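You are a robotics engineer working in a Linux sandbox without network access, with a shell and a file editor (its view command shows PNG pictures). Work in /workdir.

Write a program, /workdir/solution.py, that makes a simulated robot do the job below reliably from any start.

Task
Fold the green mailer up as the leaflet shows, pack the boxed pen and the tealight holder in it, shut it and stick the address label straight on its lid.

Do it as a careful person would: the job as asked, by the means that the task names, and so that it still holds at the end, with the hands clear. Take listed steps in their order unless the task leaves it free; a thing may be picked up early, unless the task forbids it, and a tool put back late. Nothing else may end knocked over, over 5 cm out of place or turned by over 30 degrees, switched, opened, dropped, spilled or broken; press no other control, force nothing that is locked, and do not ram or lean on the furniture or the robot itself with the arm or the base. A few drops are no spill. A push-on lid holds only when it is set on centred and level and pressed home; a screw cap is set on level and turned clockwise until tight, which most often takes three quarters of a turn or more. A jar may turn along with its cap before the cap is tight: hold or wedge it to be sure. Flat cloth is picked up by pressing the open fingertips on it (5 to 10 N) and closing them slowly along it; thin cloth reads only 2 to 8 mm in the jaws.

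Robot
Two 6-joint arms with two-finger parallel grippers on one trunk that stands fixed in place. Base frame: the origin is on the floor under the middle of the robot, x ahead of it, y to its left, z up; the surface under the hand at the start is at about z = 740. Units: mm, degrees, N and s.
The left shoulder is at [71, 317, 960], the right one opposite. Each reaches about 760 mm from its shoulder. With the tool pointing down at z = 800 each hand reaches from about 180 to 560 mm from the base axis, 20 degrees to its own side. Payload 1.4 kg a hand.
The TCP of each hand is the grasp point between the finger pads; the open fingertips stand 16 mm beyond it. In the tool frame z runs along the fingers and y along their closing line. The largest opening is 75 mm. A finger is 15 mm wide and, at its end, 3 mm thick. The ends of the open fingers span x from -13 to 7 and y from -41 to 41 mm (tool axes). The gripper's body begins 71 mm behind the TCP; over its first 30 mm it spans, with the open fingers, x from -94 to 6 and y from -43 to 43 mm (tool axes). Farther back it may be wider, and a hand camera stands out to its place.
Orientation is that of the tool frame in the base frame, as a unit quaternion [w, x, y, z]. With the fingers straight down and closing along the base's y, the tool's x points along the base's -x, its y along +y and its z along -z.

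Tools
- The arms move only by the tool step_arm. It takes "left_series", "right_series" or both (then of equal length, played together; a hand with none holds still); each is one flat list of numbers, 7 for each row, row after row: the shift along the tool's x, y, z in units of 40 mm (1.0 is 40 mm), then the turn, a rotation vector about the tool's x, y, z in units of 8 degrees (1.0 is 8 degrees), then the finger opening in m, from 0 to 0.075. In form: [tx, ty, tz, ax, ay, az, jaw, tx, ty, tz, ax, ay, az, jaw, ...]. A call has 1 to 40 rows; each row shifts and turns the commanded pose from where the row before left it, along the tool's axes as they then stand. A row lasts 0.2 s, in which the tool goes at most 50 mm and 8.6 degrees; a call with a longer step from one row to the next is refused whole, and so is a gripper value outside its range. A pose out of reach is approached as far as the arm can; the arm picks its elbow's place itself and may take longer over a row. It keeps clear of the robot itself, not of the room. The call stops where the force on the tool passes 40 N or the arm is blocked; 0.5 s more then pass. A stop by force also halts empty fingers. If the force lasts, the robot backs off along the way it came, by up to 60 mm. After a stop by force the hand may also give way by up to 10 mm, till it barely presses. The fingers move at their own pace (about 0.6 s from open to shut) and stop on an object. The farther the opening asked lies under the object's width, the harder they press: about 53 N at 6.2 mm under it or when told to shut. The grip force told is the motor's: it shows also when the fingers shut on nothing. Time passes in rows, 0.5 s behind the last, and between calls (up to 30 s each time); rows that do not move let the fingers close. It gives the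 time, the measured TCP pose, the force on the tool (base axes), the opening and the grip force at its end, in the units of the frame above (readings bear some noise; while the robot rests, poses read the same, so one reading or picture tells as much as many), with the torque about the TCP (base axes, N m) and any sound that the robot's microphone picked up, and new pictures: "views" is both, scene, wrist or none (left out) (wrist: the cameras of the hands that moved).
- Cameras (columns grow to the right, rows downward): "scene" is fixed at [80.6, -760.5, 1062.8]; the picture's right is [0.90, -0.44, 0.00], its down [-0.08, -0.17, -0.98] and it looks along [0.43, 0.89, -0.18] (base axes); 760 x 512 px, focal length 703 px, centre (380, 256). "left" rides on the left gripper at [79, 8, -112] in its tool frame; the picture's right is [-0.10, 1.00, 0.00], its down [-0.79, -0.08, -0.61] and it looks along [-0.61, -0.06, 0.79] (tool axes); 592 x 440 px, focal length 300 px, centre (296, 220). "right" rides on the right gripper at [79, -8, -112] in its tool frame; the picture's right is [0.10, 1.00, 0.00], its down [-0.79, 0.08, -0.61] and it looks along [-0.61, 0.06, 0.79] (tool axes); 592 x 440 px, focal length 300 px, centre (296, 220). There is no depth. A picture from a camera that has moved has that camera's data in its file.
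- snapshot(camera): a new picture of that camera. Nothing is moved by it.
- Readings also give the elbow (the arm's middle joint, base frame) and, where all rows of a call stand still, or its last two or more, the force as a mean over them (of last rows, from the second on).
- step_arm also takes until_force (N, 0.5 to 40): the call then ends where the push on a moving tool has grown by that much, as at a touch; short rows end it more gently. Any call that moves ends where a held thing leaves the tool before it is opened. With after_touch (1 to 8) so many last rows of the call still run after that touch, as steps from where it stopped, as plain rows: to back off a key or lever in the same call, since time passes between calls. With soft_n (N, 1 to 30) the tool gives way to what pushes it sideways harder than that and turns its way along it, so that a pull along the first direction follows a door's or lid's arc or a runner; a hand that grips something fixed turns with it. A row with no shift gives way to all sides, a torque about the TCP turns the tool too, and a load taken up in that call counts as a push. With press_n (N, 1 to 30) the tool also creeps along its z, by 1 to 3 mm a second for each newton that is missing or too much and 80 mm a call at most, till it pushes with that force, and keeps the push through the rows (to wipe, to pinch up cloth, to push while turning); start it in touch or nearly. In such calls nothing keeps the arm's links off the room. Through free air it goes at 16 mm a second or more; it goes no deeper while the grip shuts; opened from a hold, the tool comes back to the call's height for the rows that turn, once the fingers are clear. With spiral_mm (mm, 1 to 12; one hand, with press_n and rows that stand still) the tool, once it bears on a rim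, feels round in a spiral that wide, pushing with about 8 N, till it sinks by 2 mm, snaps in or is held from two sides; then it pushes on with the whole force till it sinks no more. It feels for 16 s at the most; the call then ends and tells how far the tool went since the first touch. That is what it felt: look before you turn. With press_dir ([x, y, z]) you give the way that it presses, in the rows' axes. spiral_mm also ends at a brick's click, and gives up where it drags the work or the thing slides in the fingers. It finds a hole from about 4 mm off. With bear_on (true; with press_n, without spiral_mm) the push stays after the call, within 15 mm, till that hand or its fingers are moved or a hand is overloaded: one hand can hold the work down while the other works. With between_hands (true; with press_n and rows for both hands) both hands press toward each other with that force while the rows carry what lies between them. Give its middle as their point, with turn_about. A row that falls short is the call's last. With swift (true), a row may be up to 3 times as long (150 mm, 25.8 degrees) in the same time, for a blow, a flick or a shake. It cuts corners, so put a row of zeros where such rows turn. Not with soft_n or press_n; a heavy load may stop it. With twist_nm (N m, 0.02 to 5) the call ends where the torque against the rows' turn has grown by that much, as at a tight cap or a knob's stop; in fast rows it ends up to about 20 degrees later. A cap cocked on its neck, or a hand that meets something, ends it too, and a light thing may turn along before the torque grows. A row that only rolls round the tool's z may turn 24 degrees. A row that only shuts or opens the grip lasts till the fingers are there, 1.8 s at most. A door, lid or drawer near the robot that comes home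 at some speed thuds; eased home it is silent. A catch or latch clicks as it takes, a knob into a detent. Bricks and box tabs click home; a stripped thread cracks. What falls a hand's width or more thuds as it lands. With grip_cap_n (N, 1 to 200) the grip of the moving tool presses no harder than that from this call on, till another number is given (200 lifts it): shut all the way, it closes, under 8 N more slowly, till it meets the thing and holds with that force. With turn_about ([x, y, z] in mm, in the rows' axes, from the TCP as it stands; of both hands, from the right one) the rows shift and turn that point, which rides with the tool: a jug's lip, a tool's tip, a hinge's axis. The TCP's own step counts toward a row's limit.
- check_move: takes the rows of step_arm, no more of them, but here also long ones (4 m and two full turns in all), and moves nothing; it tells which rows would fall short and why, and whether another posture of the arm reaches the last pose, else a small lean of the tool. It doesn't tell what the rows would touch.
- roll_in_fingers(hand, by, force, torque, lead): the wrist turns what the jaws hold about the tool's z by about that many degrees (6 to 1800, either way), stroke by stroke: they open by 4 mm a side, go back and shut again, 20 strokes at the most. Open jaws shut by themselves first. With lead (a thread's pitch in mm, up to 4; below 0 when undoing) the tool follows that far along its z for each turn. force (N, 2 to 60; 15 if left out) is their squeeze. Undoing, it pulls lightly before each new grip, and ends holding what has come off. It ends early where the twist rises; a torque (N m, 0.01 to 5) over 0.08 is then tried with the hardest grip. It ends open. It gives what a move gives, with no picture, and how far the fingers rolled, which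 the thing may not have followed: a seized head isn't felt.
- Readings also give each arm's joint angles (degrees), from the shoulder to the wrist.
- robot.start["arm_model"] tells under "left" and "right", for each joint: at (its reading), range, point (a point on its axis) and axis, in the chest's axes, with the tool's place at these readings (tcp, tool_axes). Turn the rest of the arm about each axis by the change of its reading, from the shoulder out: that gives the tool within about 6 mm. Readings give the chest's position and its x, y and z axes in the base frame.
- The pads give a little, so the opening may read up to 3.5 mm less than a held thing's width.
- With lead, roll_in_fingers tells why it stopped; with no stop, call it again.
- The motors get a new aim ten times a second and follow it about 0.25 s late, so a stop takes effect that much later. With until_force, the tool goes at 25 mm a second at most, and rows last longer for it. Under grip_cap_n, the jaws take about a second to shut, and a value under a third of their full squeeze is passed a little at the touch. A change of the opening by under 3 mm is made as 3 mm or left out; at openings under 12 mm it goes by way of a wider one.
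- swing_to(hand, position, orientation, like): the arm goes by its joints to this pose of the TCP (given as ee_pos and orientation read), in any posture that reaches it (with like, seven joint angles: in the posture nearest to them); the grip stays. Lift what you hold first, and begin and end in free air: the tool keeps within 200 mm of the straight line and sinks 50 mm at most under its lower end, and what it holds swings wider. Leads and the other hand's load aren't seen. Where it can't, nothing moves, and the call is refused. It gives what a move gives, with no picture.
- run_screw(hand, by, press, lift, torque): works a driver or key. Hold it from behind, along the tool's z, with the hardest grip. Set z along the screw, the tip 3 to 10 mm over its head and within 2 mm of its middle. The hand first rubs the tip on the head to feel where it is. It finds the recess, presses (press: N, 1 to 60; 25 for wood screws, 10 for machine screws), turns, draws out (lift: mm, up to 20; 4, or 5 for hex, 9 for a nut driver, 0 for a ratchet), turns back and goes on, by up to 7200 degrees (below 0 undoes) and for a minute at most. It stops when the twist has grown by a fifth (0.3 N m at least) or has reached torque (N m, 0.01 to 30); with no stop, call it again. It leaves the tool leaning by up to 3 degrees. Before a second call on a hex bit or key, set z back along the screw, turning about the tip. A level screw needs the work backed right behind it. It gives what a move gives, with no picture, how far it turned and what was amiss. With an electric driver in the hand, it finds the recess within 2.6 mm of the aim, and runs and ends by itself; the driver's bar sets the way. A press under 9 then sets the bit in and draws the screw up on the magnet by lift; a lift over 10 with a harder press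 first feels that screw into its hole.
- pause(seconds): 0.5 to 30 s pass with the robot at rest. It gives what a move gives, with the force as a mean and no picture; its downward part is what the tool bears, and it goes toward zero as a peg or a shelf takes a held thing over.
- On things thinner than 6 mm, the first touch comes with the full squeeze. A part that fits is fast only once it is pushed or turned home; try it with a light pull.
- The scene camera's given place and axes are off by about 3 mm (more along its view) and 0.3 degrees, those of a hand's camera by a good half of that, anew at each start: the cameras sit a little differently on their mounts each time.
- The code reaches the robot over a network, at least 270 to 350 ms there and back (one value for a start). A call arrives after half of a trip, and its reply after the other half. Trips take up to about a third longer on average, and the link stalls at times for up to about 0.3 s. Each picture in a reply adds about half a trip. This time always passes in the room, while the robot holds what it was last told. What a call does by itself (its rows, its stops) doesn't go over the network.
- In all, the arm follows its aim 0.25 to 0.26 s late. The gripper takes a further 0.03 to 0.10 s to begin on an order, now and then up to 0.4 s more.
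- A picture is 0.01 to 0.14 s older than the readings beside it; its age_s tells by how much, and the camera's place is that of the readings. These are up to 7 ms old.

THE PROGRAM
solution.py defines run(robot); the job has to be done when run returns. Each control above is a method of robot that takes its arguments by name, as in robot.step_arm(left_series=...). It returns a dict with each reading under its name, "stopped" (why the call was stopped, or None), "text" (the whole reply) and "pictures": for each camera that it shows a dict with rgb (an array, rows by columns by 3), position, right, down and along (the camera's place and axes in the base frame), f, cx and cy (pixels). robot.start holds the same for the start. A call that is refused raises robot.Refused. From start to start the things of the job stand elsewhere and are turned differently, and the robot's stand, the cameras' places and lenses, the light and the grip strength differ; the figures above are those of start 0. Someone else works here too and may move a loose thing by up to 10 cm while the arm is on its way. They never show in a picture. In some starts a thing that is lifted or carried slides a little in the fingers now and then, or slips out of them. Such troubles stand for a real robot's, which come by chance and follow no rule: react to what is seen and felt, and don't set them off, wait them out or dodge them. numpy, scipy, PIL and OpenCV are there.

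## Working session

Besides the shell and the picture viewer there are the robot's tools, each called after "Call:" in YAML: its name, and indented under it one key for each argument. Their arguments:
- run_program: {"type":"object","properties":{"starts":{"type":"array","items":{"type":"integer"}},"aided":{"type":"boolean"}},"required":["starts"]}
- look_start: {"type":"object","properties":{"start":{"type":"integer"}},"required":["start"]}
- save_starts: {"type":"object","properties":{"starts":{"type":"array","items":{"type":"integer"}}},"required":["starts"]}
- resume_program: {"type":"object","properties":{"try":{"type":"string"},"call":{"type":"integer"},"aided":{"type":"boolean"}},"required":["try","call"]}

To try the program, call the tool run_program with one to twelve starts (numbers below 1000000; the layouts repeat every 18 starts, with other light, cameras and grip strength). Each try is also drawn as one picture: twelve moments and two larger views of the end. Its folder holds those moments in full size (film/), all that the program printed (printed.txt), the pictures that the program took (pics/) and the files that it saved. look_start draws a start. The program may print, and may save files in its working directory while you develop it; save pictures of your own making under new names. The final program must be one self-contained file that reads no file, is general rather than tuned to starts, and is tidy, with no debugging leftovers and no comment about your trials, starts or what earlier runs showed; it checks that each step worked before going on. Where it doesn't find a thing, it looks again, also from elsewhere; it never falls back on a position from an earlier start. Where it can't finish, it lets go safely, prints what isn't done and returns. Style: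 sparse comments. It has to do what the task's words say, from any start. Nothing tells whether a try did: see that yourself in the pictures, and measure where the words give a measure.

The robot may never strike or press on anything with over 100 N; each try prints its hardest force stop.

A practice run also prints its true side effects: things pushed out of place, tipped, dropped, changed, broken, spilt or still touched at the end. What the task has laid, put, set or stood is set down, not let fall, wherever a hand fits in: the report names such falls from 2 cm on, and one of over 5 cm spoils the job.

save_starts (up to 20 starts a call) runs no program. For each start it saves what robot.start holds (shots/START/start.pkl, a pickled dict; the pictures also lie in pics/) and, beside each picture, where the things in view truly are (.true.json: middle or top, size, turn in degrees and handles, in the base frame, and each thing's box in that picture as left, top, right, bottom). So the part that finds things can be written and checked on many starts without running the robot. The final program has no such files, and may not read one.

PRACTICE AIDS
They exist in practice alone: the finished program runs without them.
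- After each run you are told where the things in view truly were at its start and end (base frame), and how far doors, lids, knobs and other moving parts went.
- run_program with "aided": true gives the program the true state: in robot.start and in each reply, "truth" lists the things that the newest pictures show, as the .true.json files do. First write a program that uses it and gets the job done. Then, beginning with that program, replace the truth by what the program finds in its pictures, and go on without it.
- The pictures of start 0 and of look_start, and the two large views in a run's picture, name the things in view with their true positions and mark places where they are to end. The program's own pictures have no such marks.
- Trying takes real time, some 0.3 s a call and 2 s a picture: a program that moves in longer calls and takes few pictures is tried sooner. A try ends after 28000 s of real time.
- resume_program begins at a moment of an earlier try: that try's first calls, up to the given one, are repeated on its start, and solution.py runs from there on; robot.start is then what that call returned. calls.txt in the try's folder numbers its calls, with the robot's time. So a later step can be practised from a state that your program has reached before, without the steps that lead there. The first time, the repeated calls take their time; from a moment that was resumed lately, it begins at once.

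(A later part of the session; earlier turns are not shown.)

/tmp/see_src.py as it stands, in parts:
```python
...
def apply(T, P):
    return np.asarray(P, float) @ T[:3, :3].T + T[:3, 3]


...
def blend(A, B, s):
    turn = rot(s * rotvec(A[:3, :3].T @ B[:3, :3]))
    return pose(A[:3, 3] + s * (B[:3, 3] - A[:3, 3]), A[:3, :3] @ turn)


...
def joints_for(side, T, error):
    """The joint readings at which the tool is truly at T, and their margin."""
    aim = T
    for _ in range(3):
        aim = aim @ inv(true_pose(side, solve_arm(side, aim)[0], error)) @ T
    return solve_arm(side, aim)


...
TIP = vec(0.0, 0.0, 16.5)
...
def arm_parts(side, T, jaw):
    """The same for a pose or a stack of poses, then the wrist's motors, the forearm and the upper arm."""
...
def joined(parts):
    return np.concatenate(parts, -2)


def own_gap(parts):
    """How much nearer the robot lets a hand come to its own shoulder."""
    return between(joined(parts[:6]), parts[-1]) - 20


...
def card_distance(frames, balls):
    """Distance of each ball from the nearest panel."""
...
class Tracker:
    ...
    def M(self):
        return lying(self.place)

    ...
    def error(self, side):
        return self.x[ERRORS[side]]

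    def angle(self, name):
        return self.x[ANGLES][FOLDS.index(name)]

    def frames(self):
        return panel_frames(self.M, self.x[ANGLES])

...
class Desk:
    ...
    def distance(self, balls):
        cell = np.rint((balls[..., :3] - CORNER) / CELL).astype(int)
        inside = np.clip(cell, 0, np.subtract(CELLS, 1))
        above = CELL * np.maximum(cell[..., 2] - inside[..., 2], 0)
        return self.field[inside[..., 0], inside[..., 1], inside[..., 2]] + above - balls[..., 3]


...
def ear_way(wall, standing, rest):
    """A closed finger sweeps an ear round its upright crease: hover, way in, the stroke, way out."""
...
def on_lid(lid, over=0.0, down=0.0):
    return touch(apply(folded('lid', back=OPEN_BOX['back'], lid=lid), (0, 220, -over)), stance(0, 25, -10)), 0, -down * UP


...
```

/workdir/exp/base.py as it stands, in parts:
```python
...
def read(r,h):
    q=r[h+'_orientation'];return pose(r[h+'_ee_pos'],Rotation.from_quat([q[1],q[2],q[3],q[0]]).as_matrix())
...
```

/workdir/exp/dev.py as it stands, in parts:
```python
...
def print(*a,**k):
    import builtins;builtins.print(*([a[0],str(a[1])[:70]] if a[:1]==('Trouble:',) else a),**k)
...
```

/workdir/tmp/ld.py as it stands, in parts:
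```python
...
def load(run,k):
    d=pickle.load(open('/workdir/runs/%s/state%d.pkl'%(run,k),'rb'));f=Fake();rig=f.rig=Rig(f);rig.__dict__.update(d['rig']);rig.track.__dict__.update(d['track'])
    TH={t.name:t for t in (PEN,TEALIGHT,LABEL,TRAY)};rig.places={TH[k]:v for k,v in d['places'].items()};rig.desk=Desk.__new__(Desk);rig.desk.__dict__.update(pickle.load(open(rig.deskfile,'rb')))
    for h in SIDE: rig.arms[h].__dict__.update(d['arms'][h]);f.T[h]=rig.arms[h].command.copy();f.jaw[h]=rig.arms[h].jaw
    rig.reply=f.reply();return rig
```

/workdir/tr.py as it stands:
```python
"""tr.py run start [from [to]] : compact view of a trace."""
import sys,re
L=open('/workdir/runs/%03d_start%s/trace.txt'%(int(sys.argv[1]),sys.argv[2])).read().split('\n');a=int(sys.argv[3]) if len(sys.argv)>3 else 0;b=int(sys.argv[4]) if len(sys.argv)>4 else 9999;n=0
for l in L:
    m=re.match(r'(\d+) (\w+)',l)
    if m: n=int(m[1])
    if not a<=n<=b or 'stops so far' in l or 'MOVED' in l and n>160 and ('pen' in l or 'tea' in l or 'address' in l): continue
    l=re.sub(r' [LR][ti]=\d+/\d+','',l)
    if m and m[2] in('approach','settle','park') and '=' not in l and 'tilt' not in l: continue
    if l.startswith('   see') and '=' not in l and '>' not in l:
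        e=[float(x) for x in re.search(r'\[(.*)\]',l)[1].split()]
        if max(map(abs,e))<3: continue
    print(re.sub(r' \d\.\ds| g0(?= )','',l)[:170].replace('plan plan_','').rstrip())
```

```bash
cd /workdir && cat src/45_plan.py src/55_move.py
```

```text
# ---------------------------------------------------------------- where to work

PLACES = grid(np.arange(280, 521, 20), np.arange(-220, 221, 20), np.arange(-150, 16, 7.5))
NEARBY = grid(*[np.arange(-14, 15, 7)] * 2, np.arange(-5, 6, 2.5))
OUTLINE = np.vstack([RIM[::4, :3]] + [panel.corners for panel in PANELS])
OUTLINE_PANEL = np.concatenate([RIM_PANEL[::4]] + [np.full(len(panel.corners), k) for k, panel in enumerate(PANELS)])
BASE_CORNERS = grid([-HALF_U, HALF_U], [-HALF_V, HALF_V], [0], [0])


def leeway(rig, side, T, jaw, push):
    """Room round an arm. The command for a push downward lies lower and nearer to the robot, and needs room too."""
    parts, toward = arm_parts(side, T, jaw), (arm_base(side) - T[:, None, :3, 3]) * vec(1, 1, 0)
    balls, beyond = joined(parts[:-1]), push[2] * (1.8 * UP - 2.2 * toward / np.linalg.norm(toward, axis=-1, keepdims=True))
    gaps = np.minimum(rig.desk.distance(balls), block_distance(PLINTH, balls[..., :3] + beyond) - balls[..., 3])
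    return np.minimum(gaps.min(-1), own_gap(parts) + 2 * min(push[2], 0))


class Scene:
    """A moment of the work: stops of the worker and its helper, and the folds as if the worker were the right hand.
    With a share under 1, the mailer is only so far on its way to the place; one that may sway wants more room."""

    def __init__(self, work=(), helper=(), share=1.0, sway=0.3, **folds):
        self.work, self.helper, self.share, self.sway, self.frames = work, helper, share, sway, shaped(**folds)

    def hands(self, side):
        return [(hand, [(mirrored(hand, T), jaw, push) for T, jaw, push in stops])
                for hand, stops in ((side, self.work), (OTHER[side], self.helper)) if len(stops)]

    def reach(self, rig, side, M):
        return sum(want(13, 4.5, np.min([solve_arm(hand, M @ T)[1] for T, _, _ in stops], 0)) for hand, stops in self.hands(side))

    def footing(self, rig, side, M):
        rim = on_panels(self.frames, OUTLINE, OUTLINE_PANEL) * vec(OUT[side], 1, 1)
        room = rig.desk.distance(moved(M, np.c_[rim, np.zeros(len(rim))])).min(-1)
        tips = [(*apply(T, TIP), 12) for _, stops in self.hands(side) for T, _, _ in stops if apply(T, TIP)[2] < 5]
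        borne = moved(M, np.vstack([BASE_CORNERS] + tips))
        return bool(self.share) * (want(11, 3.5, room) + self.sway * want(0, 35, room)
                                   + want(0, 6, (borne[..., 0] - borne[..., 3]).min(-1) - rig.desk.edge))

    def things(self, rig, side, M):
        return sum(want(10, 5, np.min([leeway(rig, hand, M @ T, jaw, push) for T, jaw, push in stops], 0))
                   for hand, stops in self.hands(side))

    def arms(self, rig, side, M):
        arms = [[arm_parts(hand, M @ T, jaw) for T, jaw, _ in stops] for hand, stops in self.hands(side)]
        links = [moved(np.linalg.inv(M), joined(parts[6:])) * vec(OUT[side], 1, 1, 1) for arm in arms for parts in arm]
        cost = want(2, 6, card_distance(self.frames, joined(links)).min(-1)) if links else 0.0
        if len(arms) == 2:
            cost += want(28, 7, np.min([np.minimum(between(joined(a[6:]), joined(b[2:])), between(joined(a[2:]), joined(b[6:])))
                                        for a in arms[0] for b in arms[1]], 0))
        return cost

    def cramped(self, rig, side):
        return sum(test(rig, side, rig.track.M[None])[0] for test in (self.reach, self.things, self.arms))


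def off_by(place, goal):
    return np.linalg.norm((place - goal) * vec(1, 1, 3), axis=-1)


def want(need, scale, got):
    return np.exp(np.minimum((need - got) / scale, 12))


def on_the_way(stops=(), by_helper=False, **folds):
    scenes = [Scene(*(((), stops) if by_helper else (stops, ())), share, **folds) for share in (0.0, 0.33, 0.67, 1.0)]
    return scenes + [Scene(share=share, **folds) for share in (0.17, 0.5, 0.83)]


def best_place(rig, side, scenes, ways=([],), origin=None):
    """How cramped these scenes are with the mailer at the best place for them, that place, and the best way there."""
    origin = rig.track.place if origin is None else origin

    def total(test, scenes, places):
        return sum(test(scene, rig, side, lying(origin + scene.share * (places - origin))) for scene in scenes)

    def best(places):
        cost = off_by(places, origin) / 150 + 2.5 * (off_by(places, origin) > 0)
        for test, count in ((Scene.reach, 2000), (Scene.footing, 800), (Scene.things, 200), (Scene.arms, 2)):
            cost = cost + total(test, scenes, places) + [total(test, way, places) * (off_by(places, origin) > 0) for way in ways]
            keep = np.argsort(cost.min(0))[:count]
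            places, cost = places[keep], cost[:, keep]
        return cost[:, 0], places

    cost, places = best(np.vstack([origin, *(place + NEARBY for place in best(PLACES)[1])]))
    return cost.min(), places[0], cost.argmin()


def detour(rig, goal):
    """The next place on a way that takes the mailer past everything to the goal."""
    scene, start, via = Scene(**rig.track.folds), rig.track.place, np.vstack([goal, PLACES])
    via = via[off_by(via, start) + off_by(via, goal) < off_by(start, goal) + 250]
    path = [a + share * (b - a) for a, b in ((start, via), (via, goal)) for share in np.linspace(0.2, 1, 7)]
    cost = np.max([scene.footing(rig, 'right', lying(places)) for places in path], 0)
    return via[np.argmin(cost + (off_by(via, start) + off_by(via, goal)) / 100 + (off_by(via, goal) > 0))]
# ---------------------------------------------------------------- moving the mailer

# Where a fingertip bears on the mailer, the normals of what it touches there, and its push; the other hand is opposite.
INNER_CORNERS = [(vec(149.7, 60.6 * s, 0), vec(1, s, 1), -3 * UP) for s in (1, -1)]
BOX_ENDS = [(vec(99.6, 0, 52), vec(1, 0, 0), vec(-8, 0, 0))]
TIP_STANCES = grid([-5, 10, 25], [-60, 0, 60], [-40, 0, 40])


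def nudging(rig, side, path, spot, out, push):
    """The cost, the arm's shape and the stops for a closed finger that goes along with the mailer."""
    options, fingers = [], joined(hand_parts(side, 0)[:2])[:, :3]
    for lean, spin, inward in TIP_STANCES:
        T = inv(path[4]) @ natural(side, apply(path[4], spot), lean, spin, inward)
        depth = (spot - apply(T, fingers)) * out
        bearing = depth[apply(T, fingers)[:, 2] < 1.25 * spot[2] + 5].max(0)
        wedge = (bearing - depth[fingers[:, 2] > 15].max(0)).max()
        poses = path @ shifted(T, out * bearing)
        parts = arm_parts(side, poses[::2], 0)
        # A fingertip that leans outward and slides outward on the desk digs in.
        outward = np.diff(np.linalg.norm(poses[:, :2, 3] - arm_base(side)[:2], axis=1)).clip(0).sum()
        card = card_distance(rig.track.frames(), moved(rig.track.M @ np.linalg.inv(path[::2]), joined(parts[2:])))
        cost = (want(14, 5, solve_arm(side, poses)[1].min()) + want(10, 5, leeway(rig, side, poses[::2], 0, push).min())
                + want(10, 5, card.min()) + wedge / 2 + abs(spin) / 200 + abs(inward) / 200
                + (push[2] < 0) * (outward * (lean + 5) / 400 + want(14, 5, poses[:, 0, 3].min() - rig.desk.edge)))
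        options.append((cost, poses, joined(parts)))
    clear, ranked = path[:, :3, :3] @ (out * vec(1, 1, 0)), []
    for cost, T, balls in sorted(options, key=lambda option: option[0])[:6]:
        pushes = path[:, :3, :3] @ push
        rubs = -0.6 * push[2] * np.array([step / max(np.linalg.norm(step), 1) for step in np.diff(T[:, :3, 3], axis=0)])
        taking = [(shifted(T[0], 7 * clear[0] + UP * z), 0, FREE) for z in (40, 4, 0)] + [(shifted(T[0], 7 * clear[0]), 0, push * UP)]
        going = [(shifted(P, c), 0, f) for P, c, f in zip(T, clear, pushes + np.vstack([FREE, rubs]))]
        leaving = [(T[-1], 0, pushes[-1])] + [(shifted(T[-1], away * clear[-1] + UP * z), 0, FREE) for away, z in ((4, 1), (9, 6), (9, 40))]
        ranked.append((cost, balls, (taking, going, leaving)))
    return ranked


def slide(rig, place, contacts):
    """Slides the mailer to a place between a fingertip of each hand."""
    for _ in range(6):
        start = rig.track.place.copy()
        if off_by(start, place) < 18:
            return
        goal = detour(rig, place)
        goal = start + (goal - start) / (1 + abs(goal[2] - start[2]) // 50)
        path, pairs = lying(np.linspace(start, goal, 9)), []
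        for contact, sign in itertools.product(contacts, (1, -1)):
            pairs += itertools.product(*(nudging(rig, side, path, *contact * vec(sign * s, sign * s, 1)) for side, s in SIDE.items()))
        pair = min(pairs, key=lambda p: p[0][0] + p[1][0] + want(32, 7, between(p[0][1], p[1][1]).min()))
        ways = {side: option[2] for side, option in zip(SIDE, pair)}
        rig.park('right')
        for side in SIDE:
            rig.travel(side, ways[side][0][0][0], 0, views='both')
            see(rig)
        if off_by(rig.track.place, start) < 20:
            since = rig.track.M @ inv(path[0])
            for part, views in enumerate((None, None, 'both')):
                rig.play({side: rig.line(side, [(since @ T, jaw, push) for T, jaw, push in ways[side][part]], 8)
                          for side in SIDE}, views=views)
            rig.track.x[PLACE] += goal - start
            see(rig, slid=12)


def take_hold(hand, hold, least=1.0):
    """A hold gives three stops: before a wall, round it, and closed on it."""
    approach(hand, hold(hand)[0])
    way = hold(hand)
    hand.move(way[:2], 10)
    hand.move(way[2:] * 3, views='both')
    see(hand.rig, slid=4)
    hand.check_hold('wall', least)


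def carry(hand, goal):
    """Takes the mailer along in the hand that holds it."""
    rig = hand.rig
    for _ in range(3):
        if off_by(rig.track.place, goal) < 15:
            return
        places = np.linspace(rig.track.place, goal, 5)[[0, 0, 1, 2, 3, 4, 4]]
        poses = lying(places) @ inv(rig.track.M) @ rig.aim(hand.side)
        rig.move(hand.side, [(shifted(T, UP * 3 * (0 < k < 6)), 0, FREE) for k, T in enumerate(poses)], 10, views='both')
        rig.track.x[PLACE] = goal
        see(rig, slid=15)


def plan(rig, tasks, folds, carriers=(), then=()):
    """The best of these tasks (side, scenes), with an eye to the scenes that follow: its side, its place,
    and the best of the carriers (hold, hand) to take the mailer there."""
    plans = []
    for side, scenes in tasks:
        ways = [on_the_way(hold(hand)[::2], hand.side != side, **folds) for hold, hand in carriers]
        cost, goal, way = best_place(rig, side, scenes, ways or [on_the_way(**folds)])
        plans.append((cost + (best_place(rig, side, then, origin=goal)[0] if then else 0), side, goal, carriers and carriers[way]))
    return min(plans, key=lambda option: option[0])[1:]


def arrange(rig, tasks, folds, holds, then=()):
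    """Carries the mailer to the best place for one of these tasks, and tells the task's side."""
    side, goal, (hold, hand) = plan(rig, tasks, folds, [(hold, Hand(rig, side)) for hold in holds for side in SIDE], then)
    if off_by(rig.track.place, goal) > 15:
        rig.park(hand.other.side)
        take_hold(hand, hold)
        carry(hand, goal)
        rig.grip(hand.side, 35)
        hand.move(hold(hand)[1::-1], views='both')
        see(rig, slid=6)
    return side
```

```bash
cd /workdir && cat src/10_kin.py | sed -n 1,148p; cat tmp/ld.py; grep -E "^(123|124|142|143|161|162|251|252)\b" runs/099_start8/calls.txt | cut -c1-300
```

```text
# ---------------------------------------------------------------- arm geometry

DOWN = np.diag([-1.0, 1.0, -1.0])
SIDE = {'left': 1, 'right': -1}
SHOULDER_Z = 960.0
UPPER, FORE, FORE_BEND = 264.0, np.hypot(245.0, 60.0), atan2d(60.0, 245.0)
WRIST_TO_TCP = vec(44.0, 0.0, 166.3)
LIMITS = np.array([[-140, 140], [-88, 118], [14, 175], [-88, 88], [-88, 88], [-118, 118]], float)


def arm_base(side):
    return vec(60.0, 300.0 * SIDE[side], SHOULDER_Z)


def chain(side, q):
    """Tool pose, and a point and the axis of each joint."""
    R0 = rz(q[0])
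    p0 = arm_base(side)
    p1 = p0 + R0 @ vec(20, 0, 0)
    p2 = p1 + R0 @ ry(q[1]) @ vec(0, 0, UPPER)
    p3 = p2 + R0 @ ry(q[1] + q[2] - 90) @ vec(245, 0, 60)
    R3 = R0 @ ry(q[1] + q[2] + q[3] - 180)
    p4 = p3 + R3 @ vec(0, 0, -74)
    R4 = R3 @ rx(q[4])
    R = R4 @ rz(q[5]) @ DOWN
    axes = np.array([UP, R0[:, 1], R0[:, 1], R0[:, 1], R3[:, 0], R4[:, 2]])
    return pose(p4 + R @ WRIST_TO_TCP, R), np.array([p0, p1, p2, p3, p4, p4]), axes


def solve_arm(side, T):
    """Joint angles for tool poses, and the least margin (degrees or half millimetres) to any limit."""
    x, y, z = np.moveaxis(T[..., :3, 3] - T[..., :3, :3] @ WRIST_TO_TCP - arm_base(side), -1, 0)
    yaw, M = atan2d(y, x), np.moveaxis(T[..., :3, :3] @ DOWN, (-2, -1), (0, 1))
    ahead, beside = cosd(yaw) * M[0] + sind(yaw) * M[1], cosd(yaw) * M[1] - sind(yaw) * M[0]
    pitch, spin = atan2d(ahead[2], M[2, 2]), atan2d(beside[0], beside[1])
    roll = -np.degrees(np.arcsin(np.clip(beside[2], -1, 1)))
    r, h = np.hypot(x, y) - 20 + 74 * sind(pitch), z + 74 * cosd(pitch)
    d = np.hypot(r, h)
    bend = np.degrees(np.arccos(np.clip((d * d - UPPER ** 2 - FORE ** 2) / (2 * UPPER * FORE), -1, 1)))
    shoulder = atan2d(r, h) - atan2d(FORE * sind(bend), UPPER + FORE * cosd(bend))
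    elbow = bend + FORE_BEND
    q = np.stack([yaw, shoulder, elbow, pitch + 180 - shoulder - elbow, roll, spin], -1)
    slack = np.minimum(q - LIMITS[:, 0], LIMITS[:, 1] - q)
    slack[..., 2] = np.minimum(LIMITS[2, 1] - elbow, (UPPER + FORE - d) / 2 - 3)
    return q, slack.min(-1)


# Errors of the readings: joint offsets, give under gravity, tool offset, base offset.
ERROR_SPREAD = vec(2, 2, 2, 3, 2, 2, .001, .1, .15, .5, .6, .1, 4, 4, 4, .5, .5, .5, 9, 9, 6, .7, .7, .7)


def true_pose(side, q, error):
    T, points, axes = chain(side, q)
    masses = ((1, (points[1] + points[2]) / 2, 1.3), (2, (points[2] + points[3]) / 2, 1.0),
              (3, (points[3] + points[4]) / 2, 0.45), (4, points[4], 0.4), (5, apply(T, (-40, 0, -90)), 0.7))
    torque = np.zeros(6)
    for last, centre, mass in masses:
        lever = centre - points[:last + 1]
        torque[:last + 1] += (axes[:last + 1, 1] * lever[:, 0] - axes[:last + 1, 0] * lever[:, 1]) * mass * 0.00981
    base = pose(arm_base(side))
    mount = base @ pose(error[18:21], rot(error[21:24])) @ inv(base)
    return mount @ chain(side, q + error[:6] + error[6:12] * torque)[0] @ pose(error[12:15], rot(error[15:18]))


def joints_for(side, T, error):
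    """The joint readings at which the tool is truly at T, and their margin."""
    aim = T
    for _ in range(3):
        aim = aim @ inv(true_pose(side, solve_arm(side, aim)[0], error)) @ T
    return solve_arm(side, aim)


def read_pose(reply, side):
    w, x, y, z = reply[side + '_orientation']
    return pose(reply[side + '_ee_pos'], Rotation.from_quat([x, y, z, w]).as_matrix())


# ---------------------------------------------------------------- shape of a hand

TIP = vec(0.0, 0.0, 16.5)
# Cuts through a finger: z, its two ends in x, its thickness.
FINGER = np.array([[16, -6, 6, 3], [0, -19, 6, 5], [-13, -31, 6, 7.5], [-35, -55, 6, 17], [-52, -88, 6, 23],
                   [-68, -94, 6, 23]], float)


def finger_points(jaw, sign):
    points = []
    for z in np.arange(16, -70, -7.0):
        back, front, thick = (np.interp(-z, -FINGER[:, 0], FINGER[:, k]) for k in (1, 2, 3))
        for x in np.linspace(back, front, 2 + int((front - back) / 14)):
            points += [(x, sign * jaw / 2, z), (x, sign * (jaw / 2 + thick), z)]
    return np.array(points)


def rod(a, b, radius):
    count = 2 + int(np.linalg.norm(np.subtract(a, b), axis=-1).max() / max(radius, 10) * 1.2)
    line = np.linspace(a, b, count, axis=-2)
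    return np.concatenate([line, np.full(line.shape[:-1] + (1,), radius)], -1)


def moved(T, balls):
    P = balls[..., :3] @ np.swapaxes(T[..., :3, :3], -1, -2) + T[..., None, :3, 3]
    return np.concatenate([P, np.broadcast_to(balls[..., 3:], P.shape[:-1] + (1,))], -1)


def between(A, B):
    """The least gap between two sets of balls."""
    P, Q = A[..., :3], B[..., :3]
    squares = (P * P).sum(-1)[..., None] + (Q * Q).sum(-1)[..., None, :] - 2 * P @ np.swapaxes(Q, -1, -2)
    return (np.sqrt(np.abs(squares)) - A[..., 3:] - B[..., None, :, 3]).min((-1, -2))


@functools.lru_cache(None)
def hand_parts(side, jaw):
    """Fingers, body, wrist, boom and camera as rows of balls (x, y, z, radius) in the tool frame."""
    fingers = [finger_points(jaw, sign) for sign in (1, -1)]
    body = grid(np.linspace(-86, -4, 6), np.linspace(-38, 38, 6), [-80])
    body = np.vstack([body, grid([-72, -16], [-34, 34], [-102])])
    camera = (85, 8 * SIDE[side], -120)
    return [np.c_[f, np.zeros(len(f))] for f in fingers] + [
        np.c_[body, np.full(len(body), 11.0)], rod((-44, 0, -112), (-44, 0, -175), 33),
        rod((-15, 2 * SIDE[side], -128), camera, 7), rod(camera, camera, 17)]


def arm_parts(side, T, jaw):
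    """The same for a pose or a stack of poses, then the wrist's motors, the forearm and the upper arm."""
    q = solve_arm(side, T)[0]

    def toward(angle):
        return np.stack([sind(angle) * cosd(q[..., 0]), sind(angle) * sind(q[..., 0]), cosd(angle)], -1)

    slope, pitch = q[..., 1] + q[..., 2], q[..., 1:4].sum(-1) - 180
    wrist, shoulder = T[..., :3, 3] - T[..., :3, :3] @ WRIST_TO_TCP, arm_base(side) + 20 * toward(0 * pitch + 90)
    bend, elbow = wrist + 74 * toward(pitch), shoulder + UPPER * toward(q[..., 1])
    near, far = wrist + 50 * toward(pitch + 90), wrist + 72 * toward(pitch + 90)
    return [moved(T, part) for part in hand_parts(side, round(jaw))] + [
        rod(near, far, 36), rod(near, bend, 30), rod(wrist, bend, 38),
        rod(bend, elbow + 40 * toward(slope) + 60 * toward(slope - 90), 36),
        joined([rod(elbow, shoulder, 46), rod(shoulder - 35 * UP, shoulder - 70 * UP, 46)])]


def joined(parts):
    return np.concatenate(parts, -2)


def own_gap(parts):
    """How much nearer the robot lets a hand come to its own shoulder."""
    return between(joined(parts[:6]), parts[-1]) - 20
import sys
ARGS=sys.argv[1:];sys.argv=['x']
exec(open('/workdir/dry.py').read().split("if __name"+"__")[0])
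np.set_printoptions(precision=1)
def load(run,k):
    d=pickle.load(open('/workdir/runs/%s/state%d.pkl'%(run,k),'rb'));f=Fake();rig=f.rig=Rig(f);rig.__dict__.update(d['rig']);rig.track.__dict__.update(d['track'])
    TH={t.name:t for t in (PEN,TEALIGHT,LABEL,TRAY)};rig.places={TH[k]:v for k,v in d['places'].items()};rig.desk=Desk.__new__(Desk);rig.desk.__dict__.update(pickle.load(open(rig.deskfile,'rb')))
    for h in SIDE: rig.arms[h].__dict__.update(d['arms'][h]);f.T[h]=rig.arms[h].command.copy();f.jaw[h]=rig.arms[h].jaw
    rig.reply=f.reply();return rig
123 428.1 s step_arm
124 430.7 s step_arm
142 508.4 s step_arm
143 511.0 s step_arm
161 588.9 s step_arm
162 591.6 s step_arm
251 841.5 s step_arm
252 844.3 s step_arm
```

```bash
cd /workdir && ls runs/099_start8/ && cat > tmp/a1.py <<'E'
exec(open('/workdir/tmp/ld.py').read())
import cv2
def recs(d):
    with open('/workdir/runs/%s/sees.pkl'%d,'rb') as f:
        while True:
            try: yield pickle.load(f)
            except EOFError: return
R={e['n']:e for e in recs('099_start8')}
print([k for k in R if 115<k<166 or 245<k<256])
rig=load('099_start8',4)
for n in (123,142,161):
    e=R[n];rig.track.__dict__.update(e['track']);r=e['reply'];print(n,rig.track.place,r['right_joint angles'],rig.track.angle('front'),rig.track.angle('right_front_ear'))
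    hov,way_in,stroke,out=ear_way('front',rig.track.angle('front'),rig.track.angle('right_front_ear'))
    for s in np.linspace(0,1,5):
        T=rig.track.M@blend(hov[0],way_in[0],s);q,m=joints_for('right',T,rig.track.error('right'));p=arm_parts('right',T,0)
        print('  ',q,'%.1f'%m,'own %.0f'%own_gap(p),'desk %.0f'%rig.desk.distance(joined(p[:-1])).min(),'card %.0f'%card_distance(rig.track.frames(),joined(p[2:])).min(),apply(T,TIP))
e=R[251];rig.track.__dict__.update(e['track']);r=e['reply'];print(rig.track.place,r['right_joint angles'],rig.track.angle('lid'))
for st in (on_lid(85,25),on_lid(85,3),on_lid(90,0,12)):
    T=rig.track.M@st[0];q,m=joints_for('right',T,rig.track.error('right'));p=arm_parts('right',T,0)
    print('  ',q,'%.1f'%m,'own %.0f'%own_gap(p),'desk %.0f'%rig.desk.distance(joined(p[:-1])).min(),'card %.0f'%card_distance(rig.track.frames(),joined(p[2:])).min(),apply(T,TIP))
E
python3 tmp/a1.py; grep "^251\|^161\|^123\|^142" runs/099_start8/trace.txt; grep -h "! " runs/099_start13/trace.txt | cut -c1-220
```

```text
calls.txt
film
film.png
pics
printed.txt
sees.pkl
solution.py
state1.pkl
state2.pkl
state3.pkl
state4.pkl
state5.pkl
state6.pkl
state7.pkl
trace.txt
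[116, 117, 119, 122, 123, 137, 138, 140, 142, 156, 157, 159, 161, 164, 165, 249, 251]
123 [483.7 -62.  -95.7] [-7.8, 16.9, 0.0, 137.3, 13.2, 55.6, 79.4] 88.59838008373079 -15.725762899950924
   [ -7.7  17.1 137.7  12.8  34.5 -79.5] 37.3 own 142 desk 15 card 101 [ 370.8 -205.   819.3]
   [ -6.5  20.4 138.3   8.   34.2 -81. ] 36.7 own 144 desk 4 card 91 [ 373.  -199.2  804.4]
   [ -5.2  23.9 138.7   3.3  33.8 -82.5] 35.5 own 147 desk -10 card 77 [ 375.3 -193.3  789.4]
   [ -4.   27.5 138.8  -1.3  33.5 -83.9] 34.1 own 151 desk -3 card 62 [ 377.6 -187.5  774.5]
   [ -2.7  31.3 138.7  -5.7  33.2 -85.3] 32.7 own 155 desk 2 card 47 [ 379.9 -181.7  759.5]
142 [485.7 -62.2 -96.1] [-7.7, 17.1, 0.0, 138.2, 11.8, 55.5, 80.0] 87.89278182628965 -16.062929769782997
   [ -7.5  17.  138.1  11.8  34.2 -80.3] 36.9 own 141 desk 15 card 100 [ 371.3 -204.1  818.9]
   [ -6.2  20.3 138.8   7.1  33.9 -81.8] 36.2 own 144 desk 4 card 92 [ 373.7 -198.3  803.9]
   [ -4.9  23.8 139.1   2.4  33.6 -83.2] 34.8 own 147 desk -10 card 78 [ 376.  -192.5  789. ]
   [ -3.7  27.5 139.1  -2.1  33.2 -84.6] 33.4 own 150 desk -3 card 62 [ 378.4 -186.7  774. ]
   [ -2.5  31.3 138.9  -6.5  32.9 -86. ] 32.0 own 155 desk 2 card 48 [ 380.8 -181.   759.1]
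161 [487.9 -63.1 -96.1] [-7.7, 17.6, 0.0, 137.4, 12.0, 55.7, 80.1] 87.751279463068 -15.877490016051448
   [ -7.7  17.4 137.5  12.2  34.3 -80. ] 37.5 own 143 desk 16 card 101 [ 373.6 -205.2  818.8]
   [ -6.4  20.7 138.1   7.5  34.  -81.5] 36.5 own 146 desk 4 card 91 [ 375.9 -199.4  803.8]
   [ -5.2  24.2 138.4   2.8  33.7 -82.9] 35.1 own 149 desk -9 card 78 [ 378.3 -193.6  788.9]
   [ -3.9  27.9 138.5  -1.7  33.4 -84.3] 33.7 own 152 desk -3 card 62 [ 380.6 -187.8  774. ]
   [ -2.7  31.7 138.3  -6.   33.  -85.7] 32.3 own 156 desk 3 card 48 [ 382.9 -182.   759. ]
[398.9  62.1 -80.2] [47.1, 33.6, 0.0, 89.3, 35.0, 74.5, -52.6] 85.22130253702417
   [47.3 33.2 90.1 34.4 15.3 52.3] 52.1 own 203 desk 150 card 98 [371.7  57.4 846.8]
   [47.5 34.6 93.2 29.8 15.2 52.1] 56.5 own 206 desk 138 card 76 [369.3  57.  825. ]
   [47.6 35.5 94.5 27.6 15.2 52. ] 58.4 own 207 desk 131 card 65 [368.3  56.8 814. ]
123 approach:1360 R e 1,2,2 F 0,3,-1 g0 dM -2,1,0 
142 approach:1360 R e 1,-1,0 F 0,0,0 g0 dM -2,1,0 
161 approach:1360 R e 0,1,-1 F 2,-1,2 g0 dM -2,1,0 
251 approach:1360 R e 0,2,1 F 1,-3,1 g0 dM -3,0,0 
  ! 140 stopped in row 1 (right hand): the force on the tool passed its limit at 40 N (the readings are from after the stop); the commande FL [-0.2, -1.3, 0.5] FR [0.5, 0.3, 0.8]
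  ! 154 stopped in row 1 (right hand): the force on the tool passed its limit at 40 N (the readings are from after the stop); the commande FL [0.2, -0.1, 0.7] FR [-0.4, -0.9, 0.0]
  ! 197 stopped in row 3 (left hand): the held thing left the tool; 
  ! 199 heard: click, click
  ! 235 heard: click, click
```

```bash
cd /workdir && python3 tr.py 99 13 129 178 | cut -c1-150 | grep -v review:; python3 tr.py 99 13 26 62 | cut -c1-150| grep -v review:
```

```text
132 take_hold:1445 L e -1,0,2 F 1,-1,1 g35 dM -2,0,0
133 take_hold:1446 L e -2,-1,0 F -1,-2,0 g2 dM -3,0,0
134 carry:1459 L e 0,2,0 F 0,0,1 g2 dM -54,1,-14 front=89
   see carry:1461 err [ 1.  -0.6  0.5] R>-1,-5,0
135 arrange:1482 L e 0,0,-2 F 0,0,1 g35 dM -1,1,0
136 arrange:1483 L e -1,0,-1 F 0,1,-2 g35 dM -1,1,0
139 take_hold:1445 R e 6,6,6 F 6,2,7 g45 dM -2,0,0
  ! 140 stopped in row 1 (right hand): the force on the tool passed its limit at 40 N (the readings are from after the stop); the commande FL [-0.2, -
140 take_hold:1446 R e 0,0,0 F 0,0,1 g30 dM -2,0,0
TROUBLE @140 stopped in row 1 (right hand): the force on the tool passed  first_side:1832 take_hold:1446 move:1163 play:1015
141 let_go:1049 R e -1,-1,0 F 0,0,-2 g55 dM -2,0,0
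   plan plan:1470 left 10.7 338,-129,-110 way 0
   plan plan:1470 right 163.8 373,-126,-98 way 0
   see approach:1361 err [ 1.6 -0.2  0.5] Rt=-5/0
153 take_hold:1445 R e 8,7,6 F 8,3,7 g44 dM -2,0,0
  ! 154 stopped in row 1 (right hand): the force on the tool passed its limit at 40 N (the readings are from after the stop); the commande FL [0.2, -0
154 take_hold:1446 R e 0,0,0 F 1,0,0 g30 dM -2,0,0
TROUBLE @154 stopped in row 1 (right hand): the force on the tool passed  first_side:1832 take_hold:1446 move:1163 play:1015
155 let_go:1049 R e 0,0,-1 F -1,0,-2 g55 dM -2,0,0
   plan plan:1470 left 10.7 338,-130,-110 way 0
   plan plan:1470 right 164.6 373,-126,-98 way 0
   see approach:1361 err [ 1.6 -0.5  0.5] Rt=-7/0
167 take_hold:1445 R e 8,6,6 F 5,4,4 g45 dM -2,0,0
168 take_hold:1446 R e 1,1,3 F 1,-1,2 g2 dM -2,1,0 Rbe=0
   see take_hold:1447 err [ 1.1 -0.8  0.2] Rt=-7/0
169 first_side:1833 R e 1,2,1 F 1,2,7 g2 dM 0,3,-1 tilt 1 back=84
   see first_side:1835 err [ 1.8 -1.6  0.2] Rt=-7/0
170 approach:1360 L e -2,2,-2 F 0,-1,1 dM -2,2,0 tilt 1
   see approach:1361 err [ 1.9 -2.3  0.2] Rt=-7/0 Lt=-5/0
171 push_ears:1773 L e 0,0,1 F -1,-11,3 dM -2,2,0 tilt 1
172 push_ears:1774 L e 0,14,11 F -1,-1,0 dM 1,4,-1 tilt 1 Ro=1 Lbe=172 Rbe=-1
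173 push_ears:1775 L e 0,1,0 F 2,-5,-2 dM 0,4,-1 tilt 1 Lbe=88
   see push_ears:1776 err [ 1.2 -1.8  0.3] Rt=-7/0 Lt=-5/0
174 approach:1360 L e 0,0,2 F 0,2,-1 dM -2,2,1 tilt 1
   see approach:1361 err [ 1.4 -2.8 -0.5] Rt=-7/0 Lt=-5/0
175 push_ears:1773 L e 1,0,0 F -1,0,3 dM -1,3,1 tilt 1
176 push_ears:1774 L e 9,-20,-3 F -1,2,0 dM -5,2,3 tilt 1 front=82 Lo=0 Rbe=0 Lfe=172
177 push_ears:1775 L e -1,0,1 F 0,1,-2 dM -4,3,2 tilt 1 Lfe=90
   see push_ears:1776 err [ 1.5 -2.4  0.1] Rt=-7/0 Lt=-6/0 L>-1,7,0
178 first_side:1837 L e 0,-1,1 F 1,0,3 dM -1,2,0 tilt 1
27 slide:1430 L e 1,-1,-1 F -4,-1,1 dM 0,0,0
28 slide:1430 R e -1,-1,-1 F -1,-4,0 dM 0,0,0
29 slide:1435 L e -3,-1,0 F -4,-2,4 R e -1,-1,0 F 0,0,4 dM 0,0,0
30 slide:1435 L e -8,0,0 F -10,0,4 R e -2,-4,1 F -2,-1,1 dM 0,-26,6
31 slide:1435 L e -1,2,-1 F 0,0,-1 R e 0,0,1 F 0,0,-1 dM 0,-26,6
   see slide:1438 err [ 0.4 -0.2  0. ] L>10,-5,0 R>4,-16,0
33 take_ear:1589 R e -1,-2,-2 F 1,0,13 dM -1,0,0
35 take_ear:1597 L e 19,5,10 F 4,2,-3 g50 dM 0,0,0
36 take_ear:1598 L e 8,1,-7 F -6,0,1 g50 dM 0,0,0
37 take_ear:1599 L e 0,0,0 F 7,0,-3 g50 dM 0,0,0
39 take_ear:1597 L e 1,1,3 F -4,0,0 g50 dM 0,0,0
40 take_ear:1598 L e 8,1,-6 F -8,0,0 g50 dM 0,0,0
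41 take_ear:1599 L e 0,2,1 F 4,1,-1 g50 dM 0,0,0
43 take_ear:1597 L e 1,1,3 F -5,0,-5 g50 dM -1,0,0
44 take_ear:1598 L e 11,0,-9 F -5,-1,0 g50 dM -1,0,0
45 take_ear:1599 L e 0,0,1 F 6,1,-3 g50 dM -1,0,0
47 take_ear:1597 L e 0,1,1 F -5,0,0 g50 dM 0,0,0
48 take_ear:1598 L e 8,0,-6 F -4,0,0 g50 dM 0,0,0
49 take_ear:1599 L e 0,0,1 F 4,1,0 g50 dM 0,0,0
51 take_ear:1597 L e 27,3,14 F 1,0,-2 g50 dM 0,0,0
52 take_ear:1598 L e 13,1,-10 F -7,-1,1 g50 dM 0,0,0
53 take_ear:1599 L e 0,0,1 F 7,1,-2 g50 dM 0,0,0
55 take_ear:1603 L e 1,0,0 F -2,0,2 g30 dM 0,0,0
59 take_ear:1605 L e -1,-1,1 F -1,0,1 g30 dM 0,0,0
60 take_ear:1606 L e 4,2,5 F -1,0,2 g30 dM 0,0,0
61 take_ear:1607 L e 0,0,0 F 0,0,2 dM 0,0,0
62 take_ear:1610 R e -1,-1,1 F 0,0,-2 dM 0,0,0
```

```bash
cd /workdir && cat src/60_walls.py
```

```text
# ---------------------------------------------------------------- the back and the front wall

WALLS = {'back': 1, 'front': -1}


def pinch(u, v, slant, camera):
    """A hand that has a panel of the flat blank between its fingers; it comes from the right, slanting to the base."""
    z = -vec(cosd(slant), np.sign(v) * sind(slant), 0)
    x = camera * vec(-sind(slant), np.sign(v) * cosd(slant), 0)
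    return touch((u, v, CARD / 2), np.c_[x, np.cross(z, x), z])


EAR_PINCH = {'back': pinch(128, 105, 27, -1), 'front': pinch(128, -105, 38, 1)}
WALL_PINCH = pinch(86, 100, 41, 1)
# Angle of the wall, angle of the ear that leads it, push downward, share of the way to the next place.
TURNS = {'back': [(0, 40, 3, 0), (30, 35, 4, .2), (60, 28, 5, .5), (80, 10, 6, .7), (92, -3, 7, .8), (105, -25, 9, .9),
                  (125, -38, 13, 1), (140, -42, 15, 1), (150, -44, 17, 1)],
         'front': [(0, 40, 3, 0), (30, 26, 4, .2), (60, 20, 5, .5), (80, 8, 6, .7), (92, -3, 7, .8), (105, -10, 9, .9),
                   (130, -12, 13, 1)]}
STANDS = 52
BACK_AGAIN = [(125, -34, 5), (105, -22, 2), (92, -16, 1), (75, -16, 0)]
FLATTEN = [(145, 3, -16), (153, 3, -18), (160, 2, -19), (166, 2, -21), (171, 1, -23)]


def by_ear(wall, angle, ear, down=0.0):
    return folded(f'right_{wall}_ear', **{wall: angle, f'right_{wall}_ear': ear}) @ EAR_PINCH[wall], 0, -down * UP


def press_way(wall):
    R = stance(-90, 20, -15) if wall == 'back' else stance(-90, 25, -5)
    return [(touch((55, 86 * WALLS[wall], z), R), 0, -down * UP) for z, down in ((35, 0), (8, 0), (4, 0), (4, 14))]


def pry_way(wall, force=7.0):
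    """A pad pushes on the ear's edge and takes it up by friction: hover, way in, way up, way out."""
    def at(u, z, push=FREE, a=0):
        return touch((u, 86 * WALLS[wall], z), stance(-104, 9 - 0.3 * a, -4), 5, -25), 50, push

    def arc(a, radius, push):
        return at(EAR_U + radius * cosd(a), 1 + radius * sind(a), -push * vec(cosd(a), 0, sind(a)), a)

    way_in = [at(158, 6), at(158, 0, (0, 0, -3)), at(158, 0, (0, 0, -4)), at(145, 0, (-1.5, 0, -4)),
              at(147, 0, (2 - force, 0, -3.5)), at(148, 0, (-1 - force, 0, -2.5))]
    return at(165, 30), way_in, [arc(a, 53, force) for a in range(0, 51, 5)], [arc(50, 54, 0), arc(50, 62, 0), at(165, 30)]


def scoop_way(wall):
    """The lower finger goes under the raised ear and lifts it."""
    R, (u, v, _) = by_ear(wall, 0, 40)[0][:3, :3], apply(EAR_PINCH[wall], TIP)
    ear = f'right_{wall}_ear'
    points = [(170, v, 22), (158, v, 7), (143, v, 6.5)]
    points += [apply(folded(ear, **{ear: a}), (r, v, 0)) for a, r in ((22, 142), (32, 139), (40, 135), (41, u))]
    pushes = [FREE] * 3 + [(0, 0, 1), (-1, 0, 1), (-2, 0, 1), (-2, 0, 0)]
    return [(touch(point, R, 0, -15), 30, push) for point, push in zip(points, pushes)]


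def on_front(angle, gap=3.0, push=FREE):
    point = apply(folded('front', front=angle), (30, -HALF_V - 57, CARD / 2 - gap))
    return touch(point, stance(-90, *ramp(angle, [(140, 4, -25), (171, 12, -15)]))), 0, push


def by_wall(angle, down=0.0):
    return folded('back', back=angle) @ WALL_PINCH, 0, -down * UP


def back_hold(hand):
    stop = by_wall(hand.rig.track.angle('back'))
    return [backed(stop, 55, 45), backed(stop, 0, 45), stop]


def ear_hold(hand, wall='back'):
    stop = by_ear(wall, hand.rig.track.angle(wall), hand.rig.track.angle(f'{hand.side}_{wall}_ear'))
    return [backed(stop, 45, 35), backed(stop, 0, 35), stop]


def front_hold(hand):
    wall = folded('front', front=hand.rig.track.angle('front'))
    stop = touch(apply(wall, (45, -HALF_V - 35, CARD / 2)), stance(0, 20)), 0, FREE
    return [raised(stop, 55, 35), raised(stop, 0, 35), stop]


def lifting(wall):
    hover, way_in, way_up, _ = pry_way(wall)
    back = 75 * (wall == 'front')
    scenes = [Scene([hover, way_in[1], way_up[-1]], press_way(wall)[-1:], back=back),
              Scene(scoop_way(wall)[::2], press_way(wall)[-1:], back=back)]
    return [(side, scenes) for side in SIDE]


def turn_scenes(wall):
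    scenes = [Scene([by_ear(wall, a, ear)], share=share, sway=1.5, **{'back': 72, wall: a}) for a, ear, _, share in TURNS[wall][1:]]
    scenes += [Scene(share=share, sway=1.5, **{'back': 72, wall: 30}) for share in (0.1, 0.35)]
    if wall == 'back':
        return scenes + [Scene([by_ear(wall, a, ear), backed(by_ear(wall, a, ear), 45 * (a < 80), 30)], back=a) for a, ear, _ in BACK_AGAIN[1::2]]
    return scenes + [Scene([by_ear(wall, 130, -12), backed(by_ear(wall, 130, -12), 70, 35)],
                           [on_front(127, 35), on_front(171, 3, -24 * UP), on_front(145, 3, -16 * UP), raised(on_front(95, 12), 25, 0)], back=70, front=130)]


def take_ear(hand, wall):
    rig, helper, ear = hand.rig, hand.other, f'{hand.side}_{wall}_ear'
    approach(helper, press_way(wall)[0])
    helper.move(press_way(wall)[1:], 7)
    rig.holder = helper.side
    rig.track.expect(wall, 0, 1)
    for force in (7, 7, 9, 6, 10):
        if rig.track.angle(ear) > 8:
            break
        hover, way_in, way_up, way_out = pry_way(wall, force)
        approach(hand, hover)
        hand.move(way_in, 5)
        hand.move(way_up)
        hand.move(way_out, views='both')
        see(rig, {ear: 12})
    way = scoop_way(wall)
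    approach(hand, way[0])
    hand.move(way[1:2], 8)
    rig.settle(hand.side)
    hand.move(way[2:3], 5)
    hand.move(way[3:], 6)
    hand.move([by_ear(wall, 0, 40)] * 3, 6)
    rig.track.expect(ear, 40, 2)
    rig.holder = None
    helper.move(press_way(wall)[2::-1])
    rig.park(helper.side)
    hand.check_hold('ear')


def turn_wall(wall, hand):
    """Takes an ear and turns the wall over by it; the mailer goes along to where there is room for that."""
    standing = hand.rig.track.angle(wall)
    if standing > STANDS:
        hand.rig.park(hand.other.side)
        take_hold(hand, functools.partial(ear_hold, wall=wall))
    else:
        take_ear(hand, wall)
    start, table = hand.rig.track.place.copy(), [row for row in TURNS[wall][1:] if row[0] > standing or standing <= STANDS]
    goal = best_place(hand.rig, hand.side, turn_scenes(wall))[1]
    for rows in filter(None, (table[:2], table[2:4], table[4:])):
        hand.move([by_ear(wall, *row[:3]) for row in rows], 8, [start + row[3] * (goal - start) for row in rows])
        hand.rig.track.expect(wall, rows[-1][0] - 3, 2.5)
        hand.check_hold('ear')


def raise_back(rig):
    if rig.track.angle('back') > STANDS:
        return
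    side, place, _ = plan(rig, lifting('back'), {}, then=turn_scenes('back'))
    slide(rig, place, INNER_CORNERS)
    hand = Hand(rig, side)
    turn_wall('back', hand)
    hand.move([by_ear('back', *row) for row in BACK_AGAIN], 8, views='both')
    see(rig, {'back': 74, f'{side}_back_ear': -17, f'{OTHER[side]}_back_ear': -4, f'{side}_wing': 0}, 15)
    carry(hand, plan(rig, lifting('front'), {'back': 72}, [(ear_hold, hand)], turn_scenes('front'))[1])
    rig.let_go(side, 30, 45, views='both')
    see(rig, {'back': 69, f'{side}_back_ear': -13}, 6)
    if rig.track.angle('back') <= STANDS:
        raise Failed('the back wall did not stay up')


def raise_front(rig):
    standing = rig.track.angle('front')
    if standing > 80:
        return
    tasks = lifting('front') if standing <= STANDS else [(side, turn_scenes('front')) for side in SIDE]
    side = arrange(rig, tasks, {'back': 66, 'front': standing}, [ear_hold, back_hold], turn_scenes('front'))
    hand, helper = Hand(rig, side), Hand(rig, OTHER[side])
    turn_wall('front', hand)
    rig.track.expect(f'{side}_front_ear', -9, 3)
    see(rig, {f'{helper.side}_front_ear': -3, 'back': 66}, 10, ('scene', helper.side))
    approach(helper, on_front(rig.track.angle('front'), 35))
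    a = rig.track.angle('front')
    for ahead in (5, 8, 10):
        helper.move([on_front(a, 8), on_front(a, 3, (0, 3, -4)), on_front(a + 3, 3, (0, ahead, -13))], 8)
        if rig.miss(helper.side) < 19:
            break
        helper.move([on_front(a, 15)])
    rig.let_go(side, 35, 70)
    helper.press([on_front(a, 3, (0, v, z)) for a, v, z in FLATTEN], 31)
    helper.move([on_front(160, 3, (0, 1, -12)), on_front(140, 3, (0, 2, -8)), on_front(120, 3, (0, 2, -3)), on_front(104),
                 raised(on_front(95, 12), 25, 0)], views='both')
    see(rig, {'front': 86, 'left_front_ear': -21, 'right_front_ear': -21, 'back': 66}, 14, (side,))
    if rig.track.angle('front') <= 80:
        raise Failed('the front wall did not stay up')
```

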